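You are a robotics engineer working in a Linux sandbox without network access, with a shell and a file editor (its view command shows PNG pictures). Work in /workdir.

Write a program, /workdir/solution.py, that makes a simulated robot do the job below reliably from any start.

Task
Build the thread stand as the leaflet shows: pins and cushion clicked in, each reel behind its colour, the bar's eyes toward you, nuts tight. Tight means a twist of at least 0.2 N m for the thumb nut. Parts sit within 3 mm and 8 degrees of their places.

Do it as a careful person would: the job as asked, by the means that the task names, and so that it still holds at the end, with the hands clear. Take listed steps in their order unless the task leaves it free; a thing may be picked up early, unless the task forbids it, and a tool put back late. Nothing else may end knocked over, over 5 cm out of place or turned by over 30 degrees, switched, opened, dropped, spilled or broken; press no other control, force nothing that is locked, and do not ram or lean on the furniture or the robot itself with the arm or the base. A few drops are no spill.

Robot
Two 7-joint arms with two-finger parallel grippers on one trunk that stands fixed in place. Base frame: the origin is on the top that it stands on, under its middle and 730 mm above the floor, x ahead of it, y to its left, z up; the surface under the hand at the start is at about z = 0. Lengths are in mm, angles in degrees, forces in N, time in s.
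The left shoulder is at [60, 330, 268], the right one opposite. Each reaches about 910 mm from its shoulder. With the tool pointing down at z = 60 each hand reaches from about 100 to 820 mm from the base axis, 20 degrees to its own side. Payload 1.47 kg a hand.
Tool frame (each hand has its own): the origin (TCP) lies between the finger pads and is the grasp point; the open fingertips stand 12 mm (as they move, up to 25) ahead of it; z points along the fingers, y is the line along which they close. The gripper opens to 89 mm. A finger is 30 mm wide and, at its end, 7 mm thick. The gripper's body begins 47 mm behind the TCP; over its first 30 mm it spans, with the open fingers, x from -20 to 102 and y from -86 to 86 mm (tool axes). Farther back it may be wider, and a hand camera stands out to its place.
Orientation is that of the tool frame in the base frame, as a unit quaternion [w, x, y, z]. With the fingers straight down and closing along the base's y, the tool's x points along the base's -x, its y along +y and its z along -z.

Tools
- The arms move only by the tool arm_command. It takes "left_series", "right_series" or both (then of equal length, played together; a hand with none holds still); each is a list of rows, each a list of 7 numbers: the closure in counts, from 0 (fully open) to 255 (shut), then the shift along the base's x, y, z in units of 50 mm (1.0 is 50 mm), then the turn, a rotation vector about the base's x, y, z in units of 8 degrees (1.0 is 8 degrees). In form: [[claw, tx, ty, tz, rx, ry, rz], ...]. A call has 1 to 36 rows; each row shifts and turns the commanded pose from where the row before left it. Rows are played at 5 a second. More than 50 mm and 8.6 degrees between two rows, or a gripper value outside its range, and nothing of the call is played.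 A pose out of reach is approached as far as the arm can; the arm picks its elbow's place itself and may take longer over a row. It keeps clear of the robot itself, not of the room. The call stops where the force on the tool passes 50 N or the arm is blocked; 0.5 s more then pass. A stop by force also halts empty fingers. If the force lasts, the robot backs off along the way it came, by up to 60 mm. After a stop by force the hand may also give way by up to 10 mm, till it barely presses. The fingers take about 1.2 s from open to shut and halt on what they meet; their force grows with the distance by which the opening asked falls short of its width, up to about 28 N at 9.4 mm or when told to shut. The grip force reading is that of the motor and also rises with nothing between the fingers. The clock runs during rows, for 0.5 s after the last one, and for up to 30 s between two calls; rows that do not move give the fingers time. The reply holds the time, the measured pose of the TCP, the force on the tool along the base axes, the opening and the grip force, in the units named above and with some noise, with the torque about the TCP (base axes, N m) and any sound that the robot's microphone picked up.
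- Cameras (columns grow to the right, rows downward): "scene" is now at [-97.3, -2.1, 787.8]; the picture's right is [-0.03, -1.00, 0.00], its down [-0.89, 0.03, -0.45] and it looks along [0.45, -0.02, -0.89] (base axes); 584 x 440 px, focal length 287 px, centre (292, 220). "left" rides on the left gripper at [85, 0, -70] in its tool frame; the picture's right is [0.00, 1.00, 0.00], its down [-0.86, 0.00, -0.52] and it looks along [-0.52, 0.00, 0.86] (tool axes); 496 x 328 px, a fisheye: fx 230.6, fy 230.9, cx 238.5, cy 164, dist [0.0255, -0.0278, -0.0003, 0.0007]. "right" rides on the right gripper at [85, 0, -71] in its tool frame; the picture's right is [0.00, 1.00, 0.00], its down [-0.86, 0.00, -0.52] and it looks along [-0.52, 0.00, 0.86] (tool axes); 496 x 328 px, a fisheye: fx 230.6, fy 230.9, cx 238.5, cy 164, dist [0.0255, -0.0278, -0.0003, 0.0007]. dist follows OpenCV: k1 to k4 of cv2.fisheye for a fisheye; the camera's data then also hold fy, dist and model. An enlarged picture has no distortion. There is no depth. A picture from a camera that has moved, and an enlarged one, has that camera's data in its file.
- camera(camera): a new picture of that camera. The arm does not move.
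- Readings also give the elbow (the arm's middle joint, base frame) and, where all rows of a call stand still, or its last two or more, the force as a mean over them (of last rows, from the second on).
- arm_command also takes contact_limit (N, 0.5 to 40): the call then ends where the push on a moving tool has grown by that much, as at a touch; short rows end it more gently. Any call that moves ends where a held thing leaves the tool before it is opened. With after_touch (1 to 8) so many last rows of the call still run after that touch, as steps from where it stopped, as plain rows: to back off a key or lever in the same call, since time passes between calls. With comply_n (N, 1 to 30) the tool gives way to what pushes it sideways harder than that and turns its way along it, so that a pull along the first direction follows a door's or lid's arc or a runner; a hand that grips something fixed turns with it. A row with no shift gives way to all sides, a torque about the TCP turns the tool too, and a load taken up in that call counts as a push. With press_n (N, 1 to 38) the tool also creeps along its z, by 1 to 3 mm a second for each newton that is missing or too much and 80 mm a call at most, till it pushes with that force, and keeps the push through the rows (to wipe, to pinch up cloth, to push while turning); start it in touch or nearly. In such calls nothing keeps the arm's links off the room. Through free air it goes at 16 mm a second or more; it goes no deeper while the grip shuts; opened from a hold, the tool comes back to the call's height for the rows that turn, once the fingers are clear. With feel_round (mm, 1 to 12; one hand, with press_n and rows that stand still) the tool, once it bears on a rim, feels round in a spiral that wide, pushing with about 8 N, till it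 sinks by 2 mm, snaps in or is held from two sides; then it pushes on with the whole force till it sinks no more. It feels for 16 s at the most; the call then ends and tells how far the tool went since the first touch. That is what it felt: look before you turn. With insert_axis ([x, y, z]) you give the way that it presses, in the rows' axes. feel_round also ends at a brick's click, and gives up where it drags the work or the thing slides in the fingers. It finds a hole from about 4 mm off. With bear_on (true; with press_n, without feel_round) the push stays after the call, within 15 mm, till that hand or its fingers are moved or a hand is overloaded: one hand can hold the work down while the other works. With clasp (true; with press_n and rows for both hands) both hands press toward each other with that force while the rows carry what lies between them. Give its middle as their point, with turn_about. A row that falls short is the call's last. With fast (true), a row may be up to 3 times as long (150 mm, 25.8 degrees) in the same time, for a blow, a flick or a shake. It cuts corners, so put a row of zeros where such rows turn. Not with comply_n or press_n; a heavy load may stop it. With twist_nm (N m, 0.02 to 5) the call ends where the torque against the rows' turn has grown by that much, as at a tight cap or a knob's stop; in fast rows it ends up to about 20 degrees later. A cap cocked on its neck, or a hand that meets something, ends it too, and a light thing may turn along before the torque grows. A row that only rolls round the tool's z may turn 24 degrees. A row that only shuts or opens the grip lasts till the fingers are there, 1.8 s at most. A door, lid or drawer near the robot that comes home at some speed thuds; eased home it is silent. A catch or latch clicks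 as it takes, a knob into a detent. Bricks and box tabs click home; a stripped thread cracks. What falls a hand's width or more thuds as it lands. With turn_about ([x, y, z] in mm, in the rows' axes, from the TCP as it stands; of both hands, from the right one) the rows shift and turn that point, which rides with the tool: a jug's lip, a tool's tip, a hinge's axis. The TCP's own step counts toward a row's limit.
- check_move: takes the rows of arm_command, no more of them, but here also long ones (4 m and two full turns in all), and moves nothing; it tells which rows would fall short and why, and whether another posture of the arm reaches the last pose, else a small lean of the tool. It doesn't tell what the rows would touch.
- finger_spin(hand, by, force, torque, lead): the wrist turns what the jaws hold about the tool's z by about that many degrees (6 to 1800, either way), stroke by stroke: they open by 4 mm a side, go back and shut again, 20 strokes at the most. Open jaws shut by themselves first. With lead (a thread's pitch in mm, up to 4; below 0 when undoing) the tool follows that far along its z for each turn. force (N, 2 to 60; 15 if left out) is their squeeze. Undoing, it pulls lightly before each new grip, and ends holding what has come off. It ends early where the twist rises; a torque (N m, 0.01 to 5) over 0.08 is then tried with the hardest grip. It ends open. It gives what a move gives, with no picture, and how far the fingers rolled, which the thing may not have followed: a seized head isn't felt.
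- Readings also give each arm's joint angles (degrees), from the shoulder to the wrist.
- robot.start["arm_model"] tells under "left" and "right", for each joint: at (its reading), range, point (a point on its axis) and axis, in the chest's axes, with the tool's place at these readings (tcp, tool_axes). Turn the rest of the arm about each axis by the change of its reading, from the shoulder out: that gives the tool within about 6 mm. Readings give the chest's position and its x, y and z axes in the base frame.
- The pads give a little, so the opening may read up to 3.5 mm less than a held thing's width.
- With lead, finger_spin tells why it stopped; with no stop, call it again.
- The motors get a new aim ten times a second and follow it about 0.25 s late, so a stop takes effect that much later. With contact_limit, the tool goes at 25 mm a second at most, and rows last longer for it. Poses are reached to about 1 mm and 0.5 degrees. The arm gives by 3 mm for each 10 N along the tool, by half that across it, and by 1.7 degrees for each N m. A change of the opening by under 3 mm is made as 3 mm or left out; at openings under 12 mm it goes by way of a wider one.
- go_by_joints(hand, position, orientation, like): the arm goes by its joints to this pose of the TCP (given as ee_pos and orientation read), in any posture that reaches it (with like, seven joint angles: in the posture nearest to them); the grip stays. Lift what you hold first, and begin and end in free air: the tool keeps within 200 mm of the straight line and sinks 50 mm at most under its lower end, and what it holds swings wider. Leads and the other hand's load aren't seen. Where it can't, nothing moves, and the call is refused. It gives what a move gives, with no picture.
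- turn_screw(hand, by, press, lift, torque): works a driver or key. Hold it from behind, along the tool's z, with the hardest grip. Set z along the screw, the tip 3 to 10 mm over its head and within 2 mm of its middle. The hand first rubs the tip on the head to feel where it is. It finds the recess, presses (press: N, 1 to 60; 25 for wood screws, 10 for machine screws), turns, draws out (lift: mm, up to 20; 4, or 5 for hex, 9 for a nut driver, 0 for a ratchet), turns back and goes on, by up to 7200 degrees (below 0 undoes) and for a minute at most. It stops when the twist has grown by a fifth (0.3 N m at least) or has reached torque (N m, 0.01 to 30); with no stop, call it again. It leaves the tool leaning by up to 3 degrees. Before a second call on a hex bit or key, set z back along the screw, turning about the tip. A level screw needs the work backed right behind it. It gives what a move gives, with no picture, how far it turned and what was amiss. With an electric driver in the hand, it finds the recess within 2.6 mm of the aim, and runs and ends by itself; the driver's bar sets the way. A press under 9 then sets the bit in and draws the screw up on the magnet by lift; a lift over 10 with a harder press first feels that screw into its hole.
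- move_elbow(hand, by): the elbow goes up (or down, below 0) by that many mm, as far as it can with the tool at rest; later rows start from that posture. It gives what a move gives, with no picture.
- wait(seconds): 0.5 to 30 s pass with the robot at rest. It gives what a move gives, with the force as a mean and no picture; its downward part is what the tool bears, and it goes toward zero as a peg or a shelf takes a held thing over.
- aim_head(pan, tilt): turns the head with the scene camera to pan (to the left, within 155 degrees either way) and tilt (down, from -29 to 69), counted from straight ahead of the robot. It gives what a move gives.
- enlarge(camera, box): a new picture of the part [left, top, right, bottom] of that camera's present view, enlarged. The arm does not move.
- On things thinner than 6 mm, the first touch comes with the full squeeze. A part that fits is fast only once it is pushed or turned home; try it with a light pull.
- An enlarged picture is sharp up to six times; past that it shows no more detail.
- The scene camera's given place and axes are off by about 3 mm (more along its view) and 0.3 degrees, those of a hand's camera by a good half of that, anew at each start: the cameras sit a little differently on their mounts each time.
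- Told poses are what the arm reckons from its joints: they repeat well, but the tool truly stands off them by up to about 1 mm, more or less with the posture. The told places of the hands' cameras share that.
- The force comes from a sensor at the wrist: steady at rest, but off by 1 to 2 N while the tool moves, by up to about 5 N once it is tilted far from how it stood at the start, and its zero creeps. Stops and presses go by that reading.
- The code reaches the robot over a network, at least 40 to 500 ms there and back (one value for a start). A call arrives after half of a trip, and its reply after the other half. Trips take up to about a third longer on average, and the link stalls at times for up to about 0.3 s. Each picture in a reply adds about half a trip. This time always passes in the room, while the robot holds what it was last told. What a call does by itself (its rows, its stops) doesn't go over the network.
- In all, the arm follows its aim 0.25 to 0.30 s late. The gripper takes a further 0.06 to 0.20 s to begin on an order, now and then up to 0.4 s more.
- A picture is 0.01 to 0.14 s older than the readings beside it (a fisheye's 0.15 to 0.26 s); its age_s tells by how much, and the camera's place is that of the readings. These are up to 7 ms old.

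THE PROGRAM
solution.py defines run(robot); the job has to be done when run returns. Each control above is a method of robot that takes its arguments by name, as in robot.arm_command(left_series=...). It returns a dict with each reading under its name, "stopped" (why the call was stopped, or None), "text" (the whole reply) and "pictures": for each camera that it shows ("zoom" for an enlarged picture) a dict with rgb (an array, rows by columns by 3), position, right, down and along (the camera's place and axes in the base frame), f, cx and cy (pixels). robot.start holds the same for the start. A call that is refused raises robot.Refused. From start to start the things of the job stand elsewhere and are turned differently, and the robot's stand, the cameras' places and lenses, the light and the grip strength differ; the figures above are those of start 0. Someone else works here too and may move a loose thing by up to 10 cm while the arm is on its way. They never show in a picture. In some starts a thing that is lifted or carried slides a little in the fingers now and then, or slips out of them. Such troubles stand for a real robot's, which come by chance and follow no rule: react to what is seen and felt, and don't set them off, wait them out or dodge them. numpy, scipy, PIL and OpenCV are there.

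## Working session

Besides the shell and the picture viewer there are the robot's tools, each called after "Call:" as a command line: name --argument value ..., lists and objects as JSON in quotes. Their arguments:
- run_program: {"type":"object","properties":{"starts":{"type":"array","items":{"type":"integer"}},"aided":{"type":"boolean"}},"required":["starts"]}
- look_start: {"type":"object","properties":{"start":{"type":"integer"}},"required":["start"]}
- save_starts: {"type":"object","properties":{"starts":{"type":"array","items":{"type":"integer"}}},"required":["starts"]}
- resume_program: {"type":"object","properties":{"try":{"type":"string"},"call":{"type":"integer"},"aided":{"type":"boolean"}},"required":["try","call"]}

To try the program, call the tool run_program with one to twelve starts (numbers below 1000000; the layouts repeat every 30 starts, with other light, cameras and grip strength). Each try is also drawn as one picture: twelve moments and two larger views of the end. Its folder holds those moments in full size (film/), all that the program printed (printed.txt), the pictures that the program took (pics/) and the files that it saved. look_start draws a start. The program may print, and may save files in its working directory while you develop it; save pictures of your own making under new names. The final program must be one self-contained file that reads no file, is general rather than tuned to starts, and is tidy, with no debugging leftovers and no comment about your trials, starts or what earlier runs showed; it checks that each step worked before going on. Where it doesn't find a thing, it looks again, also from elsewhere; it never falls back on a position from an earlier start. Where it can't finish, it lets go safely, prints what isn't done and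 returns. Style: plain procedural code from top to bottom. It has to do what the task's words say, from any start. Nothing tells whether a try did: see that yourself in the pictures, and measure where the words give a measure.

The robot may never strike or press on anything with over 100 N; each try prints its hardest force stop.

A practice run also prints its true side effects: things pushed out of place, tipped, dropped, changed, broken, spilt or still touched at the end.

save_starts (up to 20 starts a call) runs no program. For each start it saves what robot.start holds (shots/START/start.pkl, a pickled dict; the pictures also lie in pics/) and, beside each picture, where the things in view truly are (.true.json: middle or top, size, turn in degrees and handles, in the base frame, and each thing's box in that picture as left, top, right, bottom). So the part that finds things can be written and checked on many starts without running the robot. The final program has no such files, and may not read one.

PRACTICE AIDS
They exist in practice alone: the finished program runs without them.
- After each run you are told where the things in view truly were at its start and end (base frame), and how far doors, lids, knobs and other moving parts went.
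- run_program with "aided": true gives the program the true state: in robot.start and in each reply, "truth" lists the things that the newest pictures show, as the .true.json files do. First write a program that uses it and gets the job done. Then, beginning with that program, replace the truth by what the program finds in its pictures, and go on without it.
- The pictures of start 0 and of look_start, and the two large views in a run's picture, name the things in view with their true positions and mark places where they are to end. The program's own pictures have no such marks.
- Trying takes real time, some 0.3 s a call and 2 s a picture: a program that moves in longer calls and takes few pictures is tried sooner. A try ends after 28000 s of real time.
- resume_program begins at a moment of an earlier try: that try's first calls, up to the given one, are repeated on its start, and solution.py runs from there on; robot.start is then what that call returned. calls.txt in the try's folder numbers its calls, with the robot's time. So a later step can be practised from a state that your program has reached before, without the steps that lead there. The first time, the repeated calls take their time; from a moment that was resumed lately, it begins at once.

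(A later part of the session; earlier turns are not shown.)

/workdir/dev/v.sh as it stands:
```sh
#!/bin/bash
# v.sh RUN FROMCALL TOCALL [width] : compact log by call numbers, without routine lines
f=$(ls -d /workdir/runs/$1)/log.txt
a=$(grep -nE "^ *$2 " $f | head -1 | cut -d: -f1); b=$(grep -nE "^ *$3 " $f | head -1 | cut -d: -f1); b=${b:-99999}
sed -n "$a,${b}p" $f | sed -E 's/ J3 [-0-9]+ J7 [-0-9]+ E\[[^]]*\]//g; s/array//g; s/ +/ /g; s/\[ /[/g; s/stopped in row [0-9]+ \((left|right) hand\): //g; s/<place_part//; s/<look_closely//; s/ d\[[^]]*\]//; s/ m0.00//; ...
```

```bash
cd /workdir; dev/s.sh '029*'; tail -qn1 runs/029*/log.txt; for s in 7 14 17 19; do echo "#### $s"; grep -E "DROP|SEEN|===|near|pick False" runs/029_start$s/log.txt | grep -v "^ *[0-9]" | sed -E 's/array//g; s/np.float64//g; s/ +/ /g; s/\[ /[/g; s/\.0\b//g; s/ m0.00 \[[^]]*\]//; s/ was .* T / T /' | cut -c1-130 | awk '/=== fill True/{buf="";next} /=== fill False/{printf "%s%s\n", buf, $0; buf=""; next} {buf=buf $0 "\n"}' | grep -E "pin|^=== fill False pin" | grep -v "pick False" | head -24; done
```

```text
029_start7 pi@111 pi@167[TD] pi@187 pi@241[TD] pi!FAIL@274[pp] pi!FAIL@322[pp] pi!FAIL@391[ppp] pi!FAIL@463[ppp] pi!FAIL@536[ppp] pi!FAIL@605[ppp] re!FAIL@659[TDp] re@721[p] re!FAIL@759[TDp] re@831[RU] re@855 re@878 re!FAIL@937[p] re@960 re!FAIL@1031[pp] th!FAIL@1083[TDp] th!FAIL@1156[ppp] th@1245[pU] cu@1308[TD] ba@1328 nu@1384[TD] nu!FAIL@1436[XXpp] nu!FAIL@1499[XXpXNXXNp] nu!FAIL@1561[XXXpXNXXNp] X
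029_start14 pi@108 pi@163[TD] pi@185 pi@235[TD] pi@278[U] pi!FAIL@306[pp] pi!FAIL@377[ppp] pi!FAIL@445[ppp] re@539[TDUXXX] re@559 re@613[TD] re@634 re@654 re@685[RU] th!FAIL@738[pD] th@834[pU] cu@890[D] ba@911 nu@969[D] nu@994 
029_start17 pi@107 pi@161[TD] pi@181 pi@237[D] pi!FAIL@286[pp] pi!FAIL@351[pp] pi@483[ppU] pi!FAIL@543[ppp] pi!FAIL@631[ppp] re@703[D] re@725 re@804[TDU] re!FAIL@856[ssp] re!FAIL@924[ssp] re!FAIL@970[pp] re!FAIL@1056[ppp] re@1111[p] re@1155[p] re@1214[p] th!FAIL@1251[TDp] th@1377[ppU] cu!FAIL@1417[TDp] cu!FAIL@1489[ppp] cu!FAIL@1561[ppp] ba@1602 nu@1658[TD] nu!FAIL@1691 nu!FAIL@1736 nu!FAIL@1781 
029_start19 pi@112 pi@174[TDi] pi@195 pi@247[D] pi!FAIL@279[pp] pi!FAIL@332[pp] pi!FAIL@426[ppp] pi!FAIL@499[ppp] pi!FAIL@587[ppp] pi!FAIL@678[ppp] re!FAIL@734[TDp] re@772 re@827[TD] re!FAIL@861[pp] re@900 re!FAIL@929[pp] re!FAIL@980 re@1004 re@1026 re@1089[U] th@1213[UTDU] cu@1273[TD] ba!FAIL@1305[pp] ba!FAIL@1382[ppp] ba!FAIL@1460[ppp] nu@1534[TD] nu@1559 
real 3587.1382682323456 cpu 801.151199944
real 6083.98318195343 cpu 2407.525760317
real 4911.733959436417 cpu 1475.227324893
real 5239.598604917526 cpu 1810.044882412
#### 7
 near pin [170.2 -209.1 9.3] tilt 102.5 yaw -89.5 sc 0.43 T (([260., -174., 5.]), 98, 93)
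 near pin [170.5 -226.1 36.9] tilt 111.9 yaw -90.1 sc 0.49 T (([173., -309., 31.]), 62, 75)
 near pin [170.5 -229.4 36.2] tilt 122.3 yaw -90.1 sc 0.46 T (([173., -309., 29.]), 71, 81)
 SEEN pin [([167, -279, 14], 90, (0.51))] T [([170, -307, 17], 105, 108), ([260, -174, 5], 98, 93)]
 near pin [164.5 -283. 10.7] tilt 96.9 yaw 90.4 sc 0.53 T (([170., -307., 17.]), 105, 108)
=== fill False pin [64.5 -30. 42. ] call 274
 SEEN pin [([168, -279, 14], 90, (0.54))] T [([170, -307, 17], 105, 108), ([260, -174, 5], 98, 93)]
 near pin [164.7 -287.7 14.8] tilt 107.3 yaw 90.7 sc 0.45 T (([170., -307., 17.]), 105, 108)
 near pin [164.2 -283.3 28.6] tilt 86.8 yaw 90.5 sc 0.63 T (([170., -307., 17.]), 105, 108)
 SEEN pin [([168, -279, 14], 90, (0.54))] T [([170, -307, 17], 105, 108), ([260, -174, 5], 98, 93)]
 near pin [164.2 -282.9 10. ] tilt 97.4 yaw 90.4 sc 0.51 T (([170., -307., 17.]), 105, 108)
=== fill False pin [107.5 -30. 42. ] call 322
 SEEN pin [([168, -279, 14], 90, (0.52))] T [([170, -307, 17], 105, 108), ([260, -174, 5], 98, 93)]
 near pin [164.5 -283.8 10.8] tilt 97 yaw 90.5 sc 0.51 T (([170., -307., 17.]), 105, 108)
 SEEN pin [([168, -279, 14], 90, (0.51))] T [([170, -307, 17], 105, 108), ([260, -174, 5], 98, 93)]
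 near pin [164.6 -282.4 13.9] tilt 95.6 yaw 90.3 sc 0.56 T (([170., -307., 17.]), 105, 108)
 SEEN pin [([168, -279, 14], 90, (0.52))] T [([170, -307, 17], 105, 108), ([260, -174, 5], 98, 93)]
 near pin [170.8 -285.6 28.6] tilt 97.5 yaw 90.3 sc 0.46 T (([170., -307., 17.]), 105, 108)
=== fill False pin [64.5 -30. 42. ] call 391
 SEEN pin [([168, -280, 14], 90, (0.55))] T [([170, -307, 17], 105, 108), ([260, -174, 5], 98, 93)]
 near pin [164.9 -287.2 25.8] tilt 109.4 yaw 90.8 sc 0.45 T (([170., -307., 17.]), 105, 108)
 near pin [164.1 -283.2 28.7] tilt 88.6 yaw 90.3 sc 0.60 T (([170., -307., 17.]), 105, 108)
 SEEN pin [([168, -279, 14], 90, (0.52))] T [([170, -307, 17], 105, 108), ([260, -174, 5], 98, 93)]
 near pin [163.9 -283. 10.7] tilt 95.3 yaw 90.3 sc 0.58 T (([170., -307., 17.]), 105, 108)
#### 14
 near pin [252.6 -127.7 17.8] tilt 89.5 yaw 79.2 sc 0.56 T (([253., -128., 19.]), 169, 90)
 SEEN pin [([253, -136, 14], 90, (0.35))] T [([253, -128, 19], 169, 90)]
=== fill False pin [107.5 -30. 42. ] call 306
 SEEN pin [([233, -326, 14], 90, (0.44))] T [([253, -128, 19], 169, 90)]
 near pin [216.9 -330.3 33.4] tilt 70.8 yaw -15.5 sc 0.24 T (([253., -128., 19.]), 169, 90)
 SEEN pin [([201, -380, 14], 90, (0.44))] T [([253, -128, 19], 169, 90)]
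 near pin [179.5 -359.8 34.9] tilt 116.6 yaw 102.2 sc 0.25 T (([253., -128., 19.]), 169, 90)
 SEEN pin [([254, -133, 14], 90, (0.37))] T [([253, -128, 19], 169, 90)]
 near pin [254.3 -122.7 4.2] tilt 79.3 yaw 78.5 sc 0.53 T (([253., -128., 19.]), 169, 90)
 near pin [254.1 -119.3 3.6] tilt 78.9 yaw 79.2 sc 0.59 T (([253., -128., 19.]), 169, 90)
=== fill False pin [107.5 -30. 42. ] call 377
 SEEN pin [([253, -135, 14], 90, (0.35))] T [([253, -128, 19], 169, 90)]
 near pin [252.5 -129.3 19.8] tilt 90.2 yaw 79 sc 0.57 T (([253., -128., 19.]), 169, 90)
 SEEN pin [([254, -133, 14], 90, (0.38))] T [([253, -128, 19], 169, 90)]
 SEEN pin [([232, -325, 14], 90, (0.39))] T [([252, -129, 19], 168, 90)]
 near pin [224.9 -331.5 26.8] tilt 117.8 yaw 173.4 sc 0.29 T (([252., -129., 19.]), 168, 90)
=== fill False pin [107.5 -30. 42. ] call 445
#### 17
 near pin [287.4 -94.2 16.5] tilt 111.2 yaw -0.1 sc 0.44 T (([308., 32., 21.]), -176, 93)
 near pin [304.5 -90.5 27. ] tilt 123.4 yaw 1.8 sc 0.44 T (([308., 32., 21.]), -176, 93)
 near pin [312.7 -89.9 35.1] tilt 124.8 yaw 0.1 sc 0.46 T (([308., 32., 21.]), -176, 93)
 near pin [303.6 -94. 23.1] tilt 126.4 yaw -0.3 sc 0.45 T (([308., 32., 21.]), -176, 93)
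 SEEN pin [([276, -88, 14], 90, (0.66))] T [([308, 32, 21], -176, 93), ([368, -256, 15], -12, 104)]
 near pin [287.3 -94. 15.5] tilt 111.9 yaw -0.1 sc 0.41 T (([308., 32., 21.]), -176, 93)
 near pin [303.7 -90.6 25.7] tilt 124.1 yaw 1.9 sc 0.43 T (([308., 32., 21.]), -176, 93)
 near pin [313.2 -90.1 35.2] tilt 126.2 yaw 0.2 sc 0.45 T (([308., 32., 21.]), -176, 93)
 near pin [315.2 -90.4 37.6] tilt 127.9 yaw 0.7 sc 0.46 T (([308., 32., 21.]), -176, 93)
=== fill False pin [64.5 -30. 42. ] call 286
 SEEN pin [([276, -88, 14], 90, (0.65))] T [([308, 32, 21], -176, 93), ([368, -256, 15], -12, 104)]
 near pin [287.4 -94.3 15.9] tilt 111.8 yaw -0.2 sc 0.42 T (([308., 32., 21.]), -176, 93)
 near pin [304.8 -90.7 27.2] tilt 123.8 yaw 1.6 sc 0.45 T (([308., 32., 21.]), -176, 93)
 near pin [311. -89.9 33.3] tilt 126.5 yaw 0.7 sc 0.45 T (([308., 32., 21.]), -176, 93)
 SEEN pin [([274, -88, 14], 90, (0.56))] T [([308, 32, 21], -176, 93), ([368, -256, 15], -12, 104)]
 near pin [280.9 -89.3 25.5] tilt 77.8 yaw 0.2 sc 0.49 T (([308., 32., 21.]), -176, 93)
 near pin [293.2 -94.2 16.9] tilt 123.6 yaw -0.4 sc 0.41 T (([308., 32., 21.]), -176, 93)
 near pin [307.7 -94.4 29.7] tilt 125.8 yaw 0.6 sc 0.43 T (([308., 32., 21.]), -176, 93)
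 near pin [310.2 -94.3 23.1] tilt 129.7 yaw 0.4 sc 0.42 T (([308., 32., 21.]), -176, 93)
=== fill False pin [107.5 -30. 42. ] call 351
 near pin [294.8 -259.6 14.4] tilt 80 yaw 1 sc 0.28 T (([297., 24., 43.]), 177, 2)
 SEEN pin [([276, -88, 14], 90, (0.63))] T [([308, 32, 21], -176, 93)]
 near pin [285.2 -93.1 8.1] tilt 77.2 yaw 0.6 sc 0.49 T (([297., 24., 43.]), 177, 2)
 near pin [288.8 -90.2 24.1] tilt 58.4 yaw 0.5 sc 0.30 T (([297., 24., 43.]), 177, 2)
#### 19
 near pin [253.2 -197.2 10.9] tilt 73.1 yaw 86.5 sc 0.49 T (([254., -196., 14.]), 1, 72)
 near pin [253.7 -197. 10.8] tilt 73.3 yaw 85.9 sc 0.48 T (([254., -196., 14.]), 1, 72)
 SEEN pin [([254, -197, 14], 90, (0.51))] T [([254, -196, 14], 1, 72), ([365, -301, 27], -36, 86)]
 near pin [250.9 -209.7 13.2] tilt 82 yaw 86.6 sc 0.36 T (([254., -196., 14.]), 1, 72)
 near pin [251.3 -216.1 8.2] tilt 83.4 yaw 88.4 sc 0.42 T (([254., -196., 14.]), 1, 72)
=== fill False pin [64.5 -30. 42. ] call 279
 SEEN pin [([256, -185, 14], 90, (0.49))] T [([254, -196, 14], 1, 72), ([365, -301, 27], -36, 86)]
 near pin [253.2 -197.5 11.1] tilt 73.1 yaw 86.5 sc 0.46 T (([254., -196., 14.]), 1, 72)
 near pin [253.5 -197.2 10.7] tilt 73.3 yaw 86 sc 0.52 T (([254., -196., 14.]), 1, 72)
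 SEEN pin [([254, -197, 14], 90, (0.51))] T [([254, -196, 14], 1, 72), ([365, -301, 27], -36, 86)]
 near pin [251.4 -208.9 8.1] tilt 82.6 yaw 86.8 sc 0.42 T (([254., -196., 14.]), 1, 72)
 near pin [251.3 -217.5 19.1] tilt 83.5 yaw 88.5 sc 0.39 T (([254., -196., 14.]), 1, 72)
 near pin [253.7 -211.8 6.9] tilt 85.3 yaw 88.2 sc 0.38 T (([254., -196., 14.]), 1, 72)
=== fill False pin [107.5 -30. 42. ] call 332
 SEEN pin [([249, -208, 14], 90, (0.48))] T [([254, -196, 14], 1, 72), ([365, -301, 27], -36, 86)]
 near pin [249.7 -218.4 19.2] tilt 71.6 yaw 86.8 sc 0.39 T (([254., -196., 14.]), 1, 72)
 near pin [253.9 -204. 6.9] tilt 101.5 yaw 86.5 sc 0.43 T (([254., -196., 14.]), 1, 72)
 near pin [253.1 -197.3 11. ] tilt 73.4 yaw 85.7 sc 0.46 T (([254., -196., 14.]), 1, 72)
 SEEN pin [([249, -208, 14], 90, (0.46))] T [([254, -196, 14], 1, 72), ([365, -301, 27], -36, 86)]
 near pin [251.2 -216.2 9.2] tilt 80.8 yaw 87.6 sc 0.38 T (([254., -196., 14.]), 1, 72)
 near pin [253.7 -215.5 5.7] tilt 80.9 yaw 87.9 sc 0.44 T (([254., -196., 14.]), 1, 72)
 SEEN pin [([254, -197, 14], 90, (0.51))] T [([254, -196, 14], 1, 72), ([365, -301, 27], -36, 86)]
 near pin [253.5 -196.6 11.8] tilt 73 yaw 86.5 sc 0.50 T (([254., -196., 14.]), 1, 72)
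 near pin [253.9 -198.3 17.1] tilt 74.8 yaw 86.2 sc 0.45 T (([254., -196., 14.]), 1, 72)
```

```bash
cd /workdir; grep -nE "leant|blocked|passed its" runs/029_start7/log.txt runs/029_start14/log.txt | sed -E 's/ +/ /g; s/ d\[[^]]*\]//; s/runs.029_//; s/log.txt:[0-9]+://' | cut -c1-260 | head -9; dev/v.sh 029_start7 1384 1418 170 | head -20;  dev/v.sh 029_start14 495 539 150 | tail -22
```

```text
start7/1388 3347.0 go_ travel<look_closely<take | l [507.7 310.3 244.9] y137 g38.8 F[-0.5 0.1 -0.1] J3 -8 J7 -40 E[ 90 332 564] stopped (left hand): the arm was blocked (forearm on something outside) ['the left forearm leant on something, up to 70 N']
start7/1390 3352.1 go_ travel<look_closely<take | l [498.9 246.1 245.5] y140 g38.8 F[-0.3 -0.1 -0.1] J3 -7 J7 -29 E[ 89 327 564] stopped (left hand): the arm was blocked (forearm on something outside) ['the left forearm leant on something, up to 132 N']
start7/1458 3483.0 go_ travel<look_closely<take | l [499.8 245.6 245.2] y140 g38.8 F[-0.1 0. 0.2] J3 -7 J7 -29 E[ 90 327 564] stopped (left hand): the arm was blocked (forearm on something outside) ['the left forearm leant on something, up to 134 N']
start7/1460 3488.3 go_ travel<look_closely<take | l [498.6 245.3 244.3] y140 g38.8 F[-0.5 -0.3 -0.2] J3 -6 J7 -29 E[ 89 327 564] stopped (left hand): the arm was blocked (forearm on something outside) ['the left forearm leant on something, up to 116 N']
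start7/1497 3549.3 go_ travel<look_closely<take | l [506.5 245.1 254.1] y109 g38.8 F[-0.5 0.3 -0.2] J3 0 J7 -58 E[ 95 322 564] stopped (left hand): the force on the tool passed its limit at 50 N (the readings are from after the stop) ['the left forearm leant o
start7/1498 3551.0 go_ travel<look_closely<take | l [330. 364.5 229.9] y90 g38.8 F[-0.2 -0.3 -0.2] J3 -10 J7 -91 E[-95 349 522] ['the left forearm leant on something, up to 65 N']
start7/1499 3553.0 go_ travel<look_closely<take | l [507. 247.1 255.4] y109 g38.8 F[-0.6 -0.3 -0.1] J3 -0 J7 -58 E[ 95 323 564] stopped (left hand): the force on the tool passed its limit at 50 N (the readings are from after the stop) ['the left forearm leant 
start7/1500 3554.6 go_ travel<park<table_pictures | l [329.5 365. 230. ] y90 g38.8 F[-0.3 0. 0.5] J3 -10 J7 -90 E[-95 350 522] ['the left forearm leant on something, up to 52 N']
start7/1520 3577.3 go_ travel<look_closely<take | l [500.3 244.7 245.8] y142 g38.8 F[-0.8 -0.1 0. ] J3 -8 J7 -27 E[ 90 327 564] stopped (left hand): the arm was blocked (forearm on something outside) ['the left forearm leant on something, up to 299 N']
 part_in True nut [278.7 116.6 125. ] tilt 0.0 yaw -88.3 sc 0.77 d [0.3 0.7 0. ] T None
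=== fill True nut [-115. 42. 125] call 1384
1388 go_ travel<take | l [507.7 310.3 244.9] y137 g38.8 F[-0.5 0.1 -0.1] stopped (left hand): the arm was blocked (forearm on something outside) ['the left forearm leant 
1390 go_ travel<take | l [498.9 246.1 245.5] y140 g38.8 F[-0.3 -0.1 -0.1] stopped (left hand): the arm was blocked (forearm on something outside) ['the left forearm leant
 pick False nut
 SEEN nut [([445.0, -229.0, 19.0], 150, np.float64(0.6))] T []
 near nut [444.4 -228.2 18.5] tilt 91.3 yaw -179.2 sc 0.66 [0.29, 1.03] was [444.7 -229.3 18.7] 0.34 tilt 150 T None
 near nut [439.5 -227.7 18.1] tilt 91.3 yaw 0.3 sc 0.67 [0.38, 1.12] was [444.4 -228.2 18.5] 0.34 tilt 91 T None
1417 arm take | r [446.5 -227.7 59. ] y-180 g38.0 F[-1.2 1.4 -0.2] 
1418 arm take | r [445.8 -228. 36.5] y-180 g38.0 F[-0.8 1.4 0.7] 
 near reel [255.2 152.4 21.9] tilt 112.5 yaw 96.8 sc 0.81 [0.67, 0.29] was [253. 145.8 30. ] 0.63 tilt 120 T (([256, 152, 22]), 15.0, 68)
500 arm take | l [254.5 158.3 78.1] y-83 g42.9 F[1.2 -1.2 0.7] 
501 arm take | l [254.9 158.2 39.5] y-83 g42.9 F[1.1 -1.1 0.8] 
503 arm lift | l [254.6 158.2 53.7] y-83 g26.9 F[1.1 -1.2 0.5] 
507 arm lay_by<set_right | l [119.1 -0.8 31.9] y108 g26.9 F[0.8 -1.1 0.5] touch 
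 near reel [119.6 -1.3 13. ] tilt 90.6 yaw -72.0 sc 0.88 [0.67, 0.27] was [119.6 -2.6 14.3] 0.63 tilt 90 T (([120, -1, 13]), -162.0, 90)
513 arm take | l [113.2 19.1 70.2] y108 g42.9 F[0.9 -1.1 0.8] 
514 arm take | l [113.1 18.8 31.4] y108 g42.9 F[0.9 -1.1 0.7] 
516 arm lift | l [112.9 18.7 45.4] y108 g26.9 F[0.9 -1.2 0.5] 
520 go_ hand_over<set_right | r [330.1 -63.9 329.4] y90 g42.9 F[0.2 -0.2 -1. ] 
521 arm hand_over | r [329.7 -40.7 304.9] y90 g42.9 F[0.1 -0.2 -0.8] 
522 arm hand_over | r [329.9 -15.4 280.1] y90 g42.9 F[0. 0. -0.9] 
525 arm hand_over | l [329.9 77.6 312.6] y90 g42.9 F[0.9 -1. 0.8] 
 hand_over True left right reel [-0.2 -0. 21.7] -0.1
527 go_ travel<bring<bring | r [271. 33.2 251.7] y170 g26.9 F[-0.1 -0.5 -0.8] stopped (right hand): the arm was blocked (forearm on something outside)
528 go_ travel<bring<bring | r [273. 23. 247.9] y174 g26.9 F[-0.1 -0.4 -0.9] stopped (right hand): the arm was blocked (forearm on something outside) 
529 go_ travel<bring<bring | r [212.6 102.6 204.7] y-114 g26.9 F[-0.2 -0.2 -1. ] ['the right forearm leant on something, up to 4 N']
 base_in base [239.7 -5.5 -0. ] tilt 0.0 yaw -91.6 sc 0.55 T [(([240, -5, 64]), -92.0, 0)]
 held True reel off [-0.8 -0.1 22.9] tilt -0.5 lean -0.1 sc 0.94 Toff [0. -0.2 22.5] Ttilt 179
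533 arm lower | r [213.4 103. 130. ] y-114 g26.9 F[0. 0. -0.7] 
536 arm lower | r [213. 103.8 65.1] y-114 g26.9 F[-0.1 -0.6 -0.5] touch 
 insert True reel short 0.3 click False
```

```bash
cd /workdir; ls; wc -l src/*.py; cat dev/mk.sh; cat src/a_head.py src/b_shapes.py
```

```text
dev
pics
runs
shots
solution.py
src
src_019
src_020
src_023
src_026
start0
  111 src/a_head.py
   80 src/b_shapes.py
  157 src/c_move.py
  241 src/d_see.py
  150 src/e_base.py
  178 src/f_find.py
  389 src/g_hand.py
   55 src/h_run.py
 1361 total
#!/bin/bash
# mk.sh [dev file ...] : sources + optional practice files
cd /workdir; cat src/[a-z]_*.py "$@" > solution.py; python -c "import ast;ast.parse(open('solution.py').read())"; python -m pyflakes solution.py 2>/dev/null | head; wc -l solution.py
"""Build the thread stand: base facing the robot, pins, reels, thimble, cushion, bar, nuts.

Lengths are in mm and angles in degrees. Things are found by laying the outline of their known
shape over the edges in a picture: roughly in the scene camera, then closely in a hand camera.
"""
import cv2
import numpy as np
from scipy.optimize import least_squares, linear_sum_assignment
from scipy.spatial.transform import Rotation

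UP = np.array([0.0, 0.0, 1.0])
LEVEL = np.eye(3)
SIDE = {'left': 1, 'right': -1}
OTHER = {'left': 'right', 'right': 'left'}
TIP = 24.7           # from the TCP to the fingertips
WRIST = 240.0        # from the TCP back to the wrist
FOLDED = 232.0       # how near to its shoulder the wrist of a low hand can come
TRAVEL = 205.0       # TCP height that clears the posts and keeps the wrist under the wall cabinet
COLUMNS = [(0, 0, 40), (60, 330, 70), (60, -330, 70)]    # the robot's mast and shoulders: x, y, radius
TABLE = (70, -520), (590, 520)    # the part of the table where things are looked for
MEETING = np.array([330.0, 0.0, 265.0])    # where one hand passes a part to the other

# The base in its own frame: x along it, y from the colour dots toward the posts, z from the table.
DECK = 16.0
ROW = [-107.5 + 43 * k for k in range(6)]
DOTS = np.array([(x, -57, DECK) for x in ROW])
HOLES = np.array([(x, -30, DECK) for x in ROW])
CUSHION_HOLE = np.array([-40, 42, DECK])
PEG_FOOT = np.array([45, 42, DECK])
POST_FEET = np.array([(-115, 42, DECK), (115, 42, DECK)])
LAY_BY = np.array([0, -120, 0])    # clear table before the base
BAR_HOLES = np.array([(-115, 0, 6), (115, 0, 6)])    # in the bar's own frame
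CORNERS = np.array([(-135, -68, DECK), (135, -68, DECK), (135, 68, DECK), (-135, 68, DECK)])

# For each kind of part, in the leaflet's order: its width in the grip, how far the fingers open for it, how far over
# its middle the TCP takes it, half its height, how far over its seat it begins to enter, and its seats on the base.
PARTS = {
    'pin': {'width': 6, 'opening': 17, 'grip': 4, 'half': 37, 'entry': 11, 'seats': HOLES + 26 * UP},
    'reel': {'width': 28.5, 'opening': 43, 'grip': 20, 'half': 24, 'entry': 61, 'seats': HOLES + 26 * UP},
    'thimble': {'width': 17.5, 'opening': 28, 'grip': 23, 'half': 11, 'entry': 14, 'seats': [PEG_FOOT + 11 * UP]},
    'cushion': {'width': 40, 'opening': 55, 'grip': 18, 'half': 22, 'entry': 11, 'seats': [CUSHION_HOLE + 11 * UP]},
    'bar': {'width': 18, 'opening': 40, 'grip': 20, 'half': 6, 'entry': 22, 'seats': [POST_FEET.mean(0) + 95 * UP]},
    'nut': {'width': 26, 'opening': 39, 'grip': 19.5, 'half': 8, 'entry': 10, 'seats': POST_FEET + 109 * UP},
}

# For each turned part: the height of its middle as it stands ready and, for a grip that leaves its top free,
# how far along it from its middle the fingers reach and its width there.
FALLS = {
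    'pin': {'standing': 44, 'foot': 9, 'width': 6},
    'reel': {'standing': 29, 'foot': -6, 'width': 28.5},
    'thimble': {'standing': 13, 'foot': -4, 'width': 18.5},
    'cushion': {'standing': 29, 'foot': -13, 'width': 6},
    'nut': {'standing': 14, 'foot': -4, 'width': 12},
}

state = {}           # the robot, its latest reading, the cameras' corrections, the base's pose
aims = {}            # for each hand, the pose and the closure that it was last told
things = []          # the loose parts as last seen
seats = []           # the parts' places on the base, in the leaflet's order


# ---------------------------------------------------------------- geometry

def spin(vector):
    """The rotation matrix of a rotation vector."""
    return Rotation.from_rotvec(vector, degrees=True).as_matrix()


def turn_between(rot, other):
    """The rotation vector that takes one rotation matrix to the other."""
    return Rotation.from_matrix(other @ rot.T).as_rotvec(degrees=True)


def heading(way):
    return float(np.degrees(np.arctan2(way[1], way[0])))


def wrap(angle):
    return (angle + 180) % 360 - 180


def tool_rot(yaw, lean=0.0):
    """The tool pointing down, then yawed (0: camera toward the robot) and leant (above 0: camera up)."""
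    return spin(yaw * UP) @ np.diag([-1.0, 1.0, -1.0]) @ spin([0, lean, 0])


def on_base(points):
    """Points of the base's own frame in the robot's frame."""
    place, rot = state['base']
    return place + np.asarray(points, float) @ rot.T


def ring(radius, centre, spacing=1.5):
    """Points and tangents of a level circle."""
    angle = np.linspace(0, 2 * np.pi, max(10, int(2 * np.pi * radius / spacing)), endpoint=False)
    c, s = np.cos(angle), np.sin(angle)
    return np.stack([centre[0] + radius * c, centre[1] + radius * s, centre[2] + 0 * c, -s, c, 0 * c], 1)


def line(start, end, spacing=1.5):
    """Points and tangents of a straight edge."""
    way = np.subtract(end, start)
    count = max(1, round(np.linalg.norm(way) / spacing))
    points = start + (np.arange(count)[:, None] + 0.5) / count * way
    return np.hstack([points, np.tile(way / np.linalg.norm(way), (count, 1))])


def polygon(corners, spacing):
    return np.vstack([line(a, b, spacing) for a, b in zip(corners, np.roll(corners, -1, 0))])


# ---------------------------------------------------------------- shapes
# A turned part has a profile of (radius, height) about its middle and the rims that show as edges;
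# any other has a wire of edge points. 'skin' is a ring on which its colour is read.

SHAPES = {
    'pin': {'profile': [(2, -37), (2.9, -36), (2.9, -26), (6.05, -26), (6.05, -23.15), (3, -23.15), (3, 33.7), (1.5, 37)],
            'rims': [(6.05, -23.15), (1.5, 37)], 'skin': (5, -23.15)},
    'reel': {'profile': [(13.65, -24), (14.55, -22.85), (14.55, -19.95), (13.65, -18.8), (13, -18.8),
                         (13, 18.8), (13.65, 18.8), (14.55, 19.95), (14.55, 22.85), (13.65, 24)],
             'rims': [(13, -18.8), (3.75, 24)], 'skin': (13, -6)},
    'cushion': {'profile': [(2.9, -22), (2.9, -11), (20, -11), (20, 1.15), (19, 1.15), (19.2, 7.4), (16.25, 13.8),
                            (10, 19.5), (3, 22)], 'rims': [(19, 1.15)], 'skin': (17.7, 10.6)},
    'thimble': {'profile': [(9.5, -11), (9.5, -8.9), (8.95, -7.9), (8.2, 7), (5.55, 11)],
                'rims': [(5.55, 11), (9.5, -11), (7.1, -11)], 'skin': (8.55, 0)},
    'nut': {'profile': [(6, -8), (6, -3), (13.25, -3), (13.25, 7)], 'skin': (8, 7),
            'rims': [(13.25, 7), (3.25, 7), (6, -8), (3.25, -8)]},
    'bar': {'wire': np.vstack([polygon([(-130, -9, 6), (130, -9, 6), (130, 9, 6), (-130, 9, 6)], 4)]
                              + [ring(3.6, hole, 1) for hole in BAR_HOLES]
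                              + [ring(r, (x, -12.3, 1)) for x in ROW for r in (3.1, 4.7)]), 'skin': (5, 6)},
    'base': {'wire': np.vstack([polygon(CORNERS, 8)] + [ring(6.2, dot) for dot in DOTS]
                               + [ring(3.1, hole) for hole in (*HOLES, CUSHION_HOLE)]),
             'fixtures': [('post', POST_FEET[0]), ('post', POST_FEET[1]), ('peg', PEG_FOOT)]},
    'fingers': {'wire': np.vstack([line((15, side * y, low), (15, side * y, high), 1) for side in (-1, 1)
                                   for y, low, high in ((6.5, 7, 23), (11.8, -14, 5))])},
    'dot': {'wire': ring(6.2, (0, 0, 0))},
    'hole': {'wire': ring(3.6, (0, 0, 0))},
    'peg': {'profile': [(6, 0), (6, 9.55), (4.05, 13.9)], 'rims': [(4.05, 13.9)]},
    'post': {'profile': [(6.5, 0), (6.5, 88.9), (3, 88.9), (3, 109.2), (2.1, 111)], 'rims': [(6.5, 88.9), (2.1, 111)]},
}


def unhidden(shape, points, eye):
    """Which of these points on a turned part the eye sees; all in the part's own frame."""
    radii, heights = np.array(shape['profile'], float).T
    way = (eye - points) / np.linalg.norm(eye - points, axis=1, keepdims=True)
    path = points[:, None] + way[:, None] * np.geomspace(0.7, 100, 26)[:, None]
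    return ~(np.hypot(path[..., 0], path[..., 1]) < np.interp(path[..., 2], heights, radii, 0, 0) - 0.1).any(1)


def turned_edges(shape, eye):
    """The rims and the silhouette of a turned part, in its own frame."""
    profile = np.array([(0, shape['profile'][0][1])] + shape['profile'] + [(0, shape['profile'][-1][1])], float)
    slopes = np.diff(profile, axis=0)
    reach, bearing = max(np.hypot(*eye[:2]), 1e-6), np.arctan2(eye[1], eye[0])
    edges = [ring(r, (0, 0, z)) for r, z in shape['rims']]
    for k, ((r, z), (dr, dz)) in enumerate(zip(profile[1:-1], slopes[1:])):
        cosine = (r + dr / max(dz, 1e-6) * (eye[2] - z)) / reach
        if dz > 0.3 and abs(cosine) < 1:
            for angle in (bearing - np.arccos(cosine), bearing + np.arccos(cosine)):
                out = np.array([np.cos(angle), np.sin(angle), 0])
                edges.append(line(r * out + z * UP, (r + dr) * out + (z + dz) * UP))
        if r > 0 and (r, z) not in shape['rims'] and slopes[k, 0] * dz > slopes[k, 1] * dr:
            corner = ring(r, (0, 0, z))
            outward = corner[:, :2] @ eye[:2] / r - r
            facing = [rise * outward - run * (eye[2] - z) > 0 for run, rise in slopes[k:k + 2]]
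            edges.append(corner[facing[0] != facing[1]])
    edges = np.vstack(edges)
    return edges[unhidden(shape, edges[:, :3], eye)]


def outline(kind, place, rot, eye):
    """Points and tangents of the edges that a thing shows to the eye; on the base, seated parts hide some."""
    shape, eye = SHAPES[kind], (eye - place) @ rot
    edges = shape['wire'] if 'wire' in shape else turned_edges(shape, eye)
    for fixture, foot in shape.get('fixtures', []):
        edges = np.vstack([edges, turned_edges(SHAPES[fixture], eye - foot)[::2] + [*foot, 0, 0, 0]])
    for seat in seats if kind == 'base' else []:
        if seat['done'] and seat['kind'] != 'bar':
            edges = edges[unhidden(SHAPES[seat['kind']], edges[:, :3] - seat['at'], eye - seat['at'])]
    return place + edges[:, :3] @ rot.T, edges[:, 3:] @ rot.T


def surface(kind, place, rot):
    """Points on a thing that a hand must keep clear of."""
    shape = SHAPES[kind]
    edges = shape['wire'] if 'wire' in shape else np.vstack([ring(r, (0, 0, z), 3) for r, z in shape['profile']])
    return np.vstack([place + edges[:, :3] @ rot.T]
                     + [surface(fixture, place + rot @ foot, rot) for fixture, foot in shape.get('fixtures', [])])
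```

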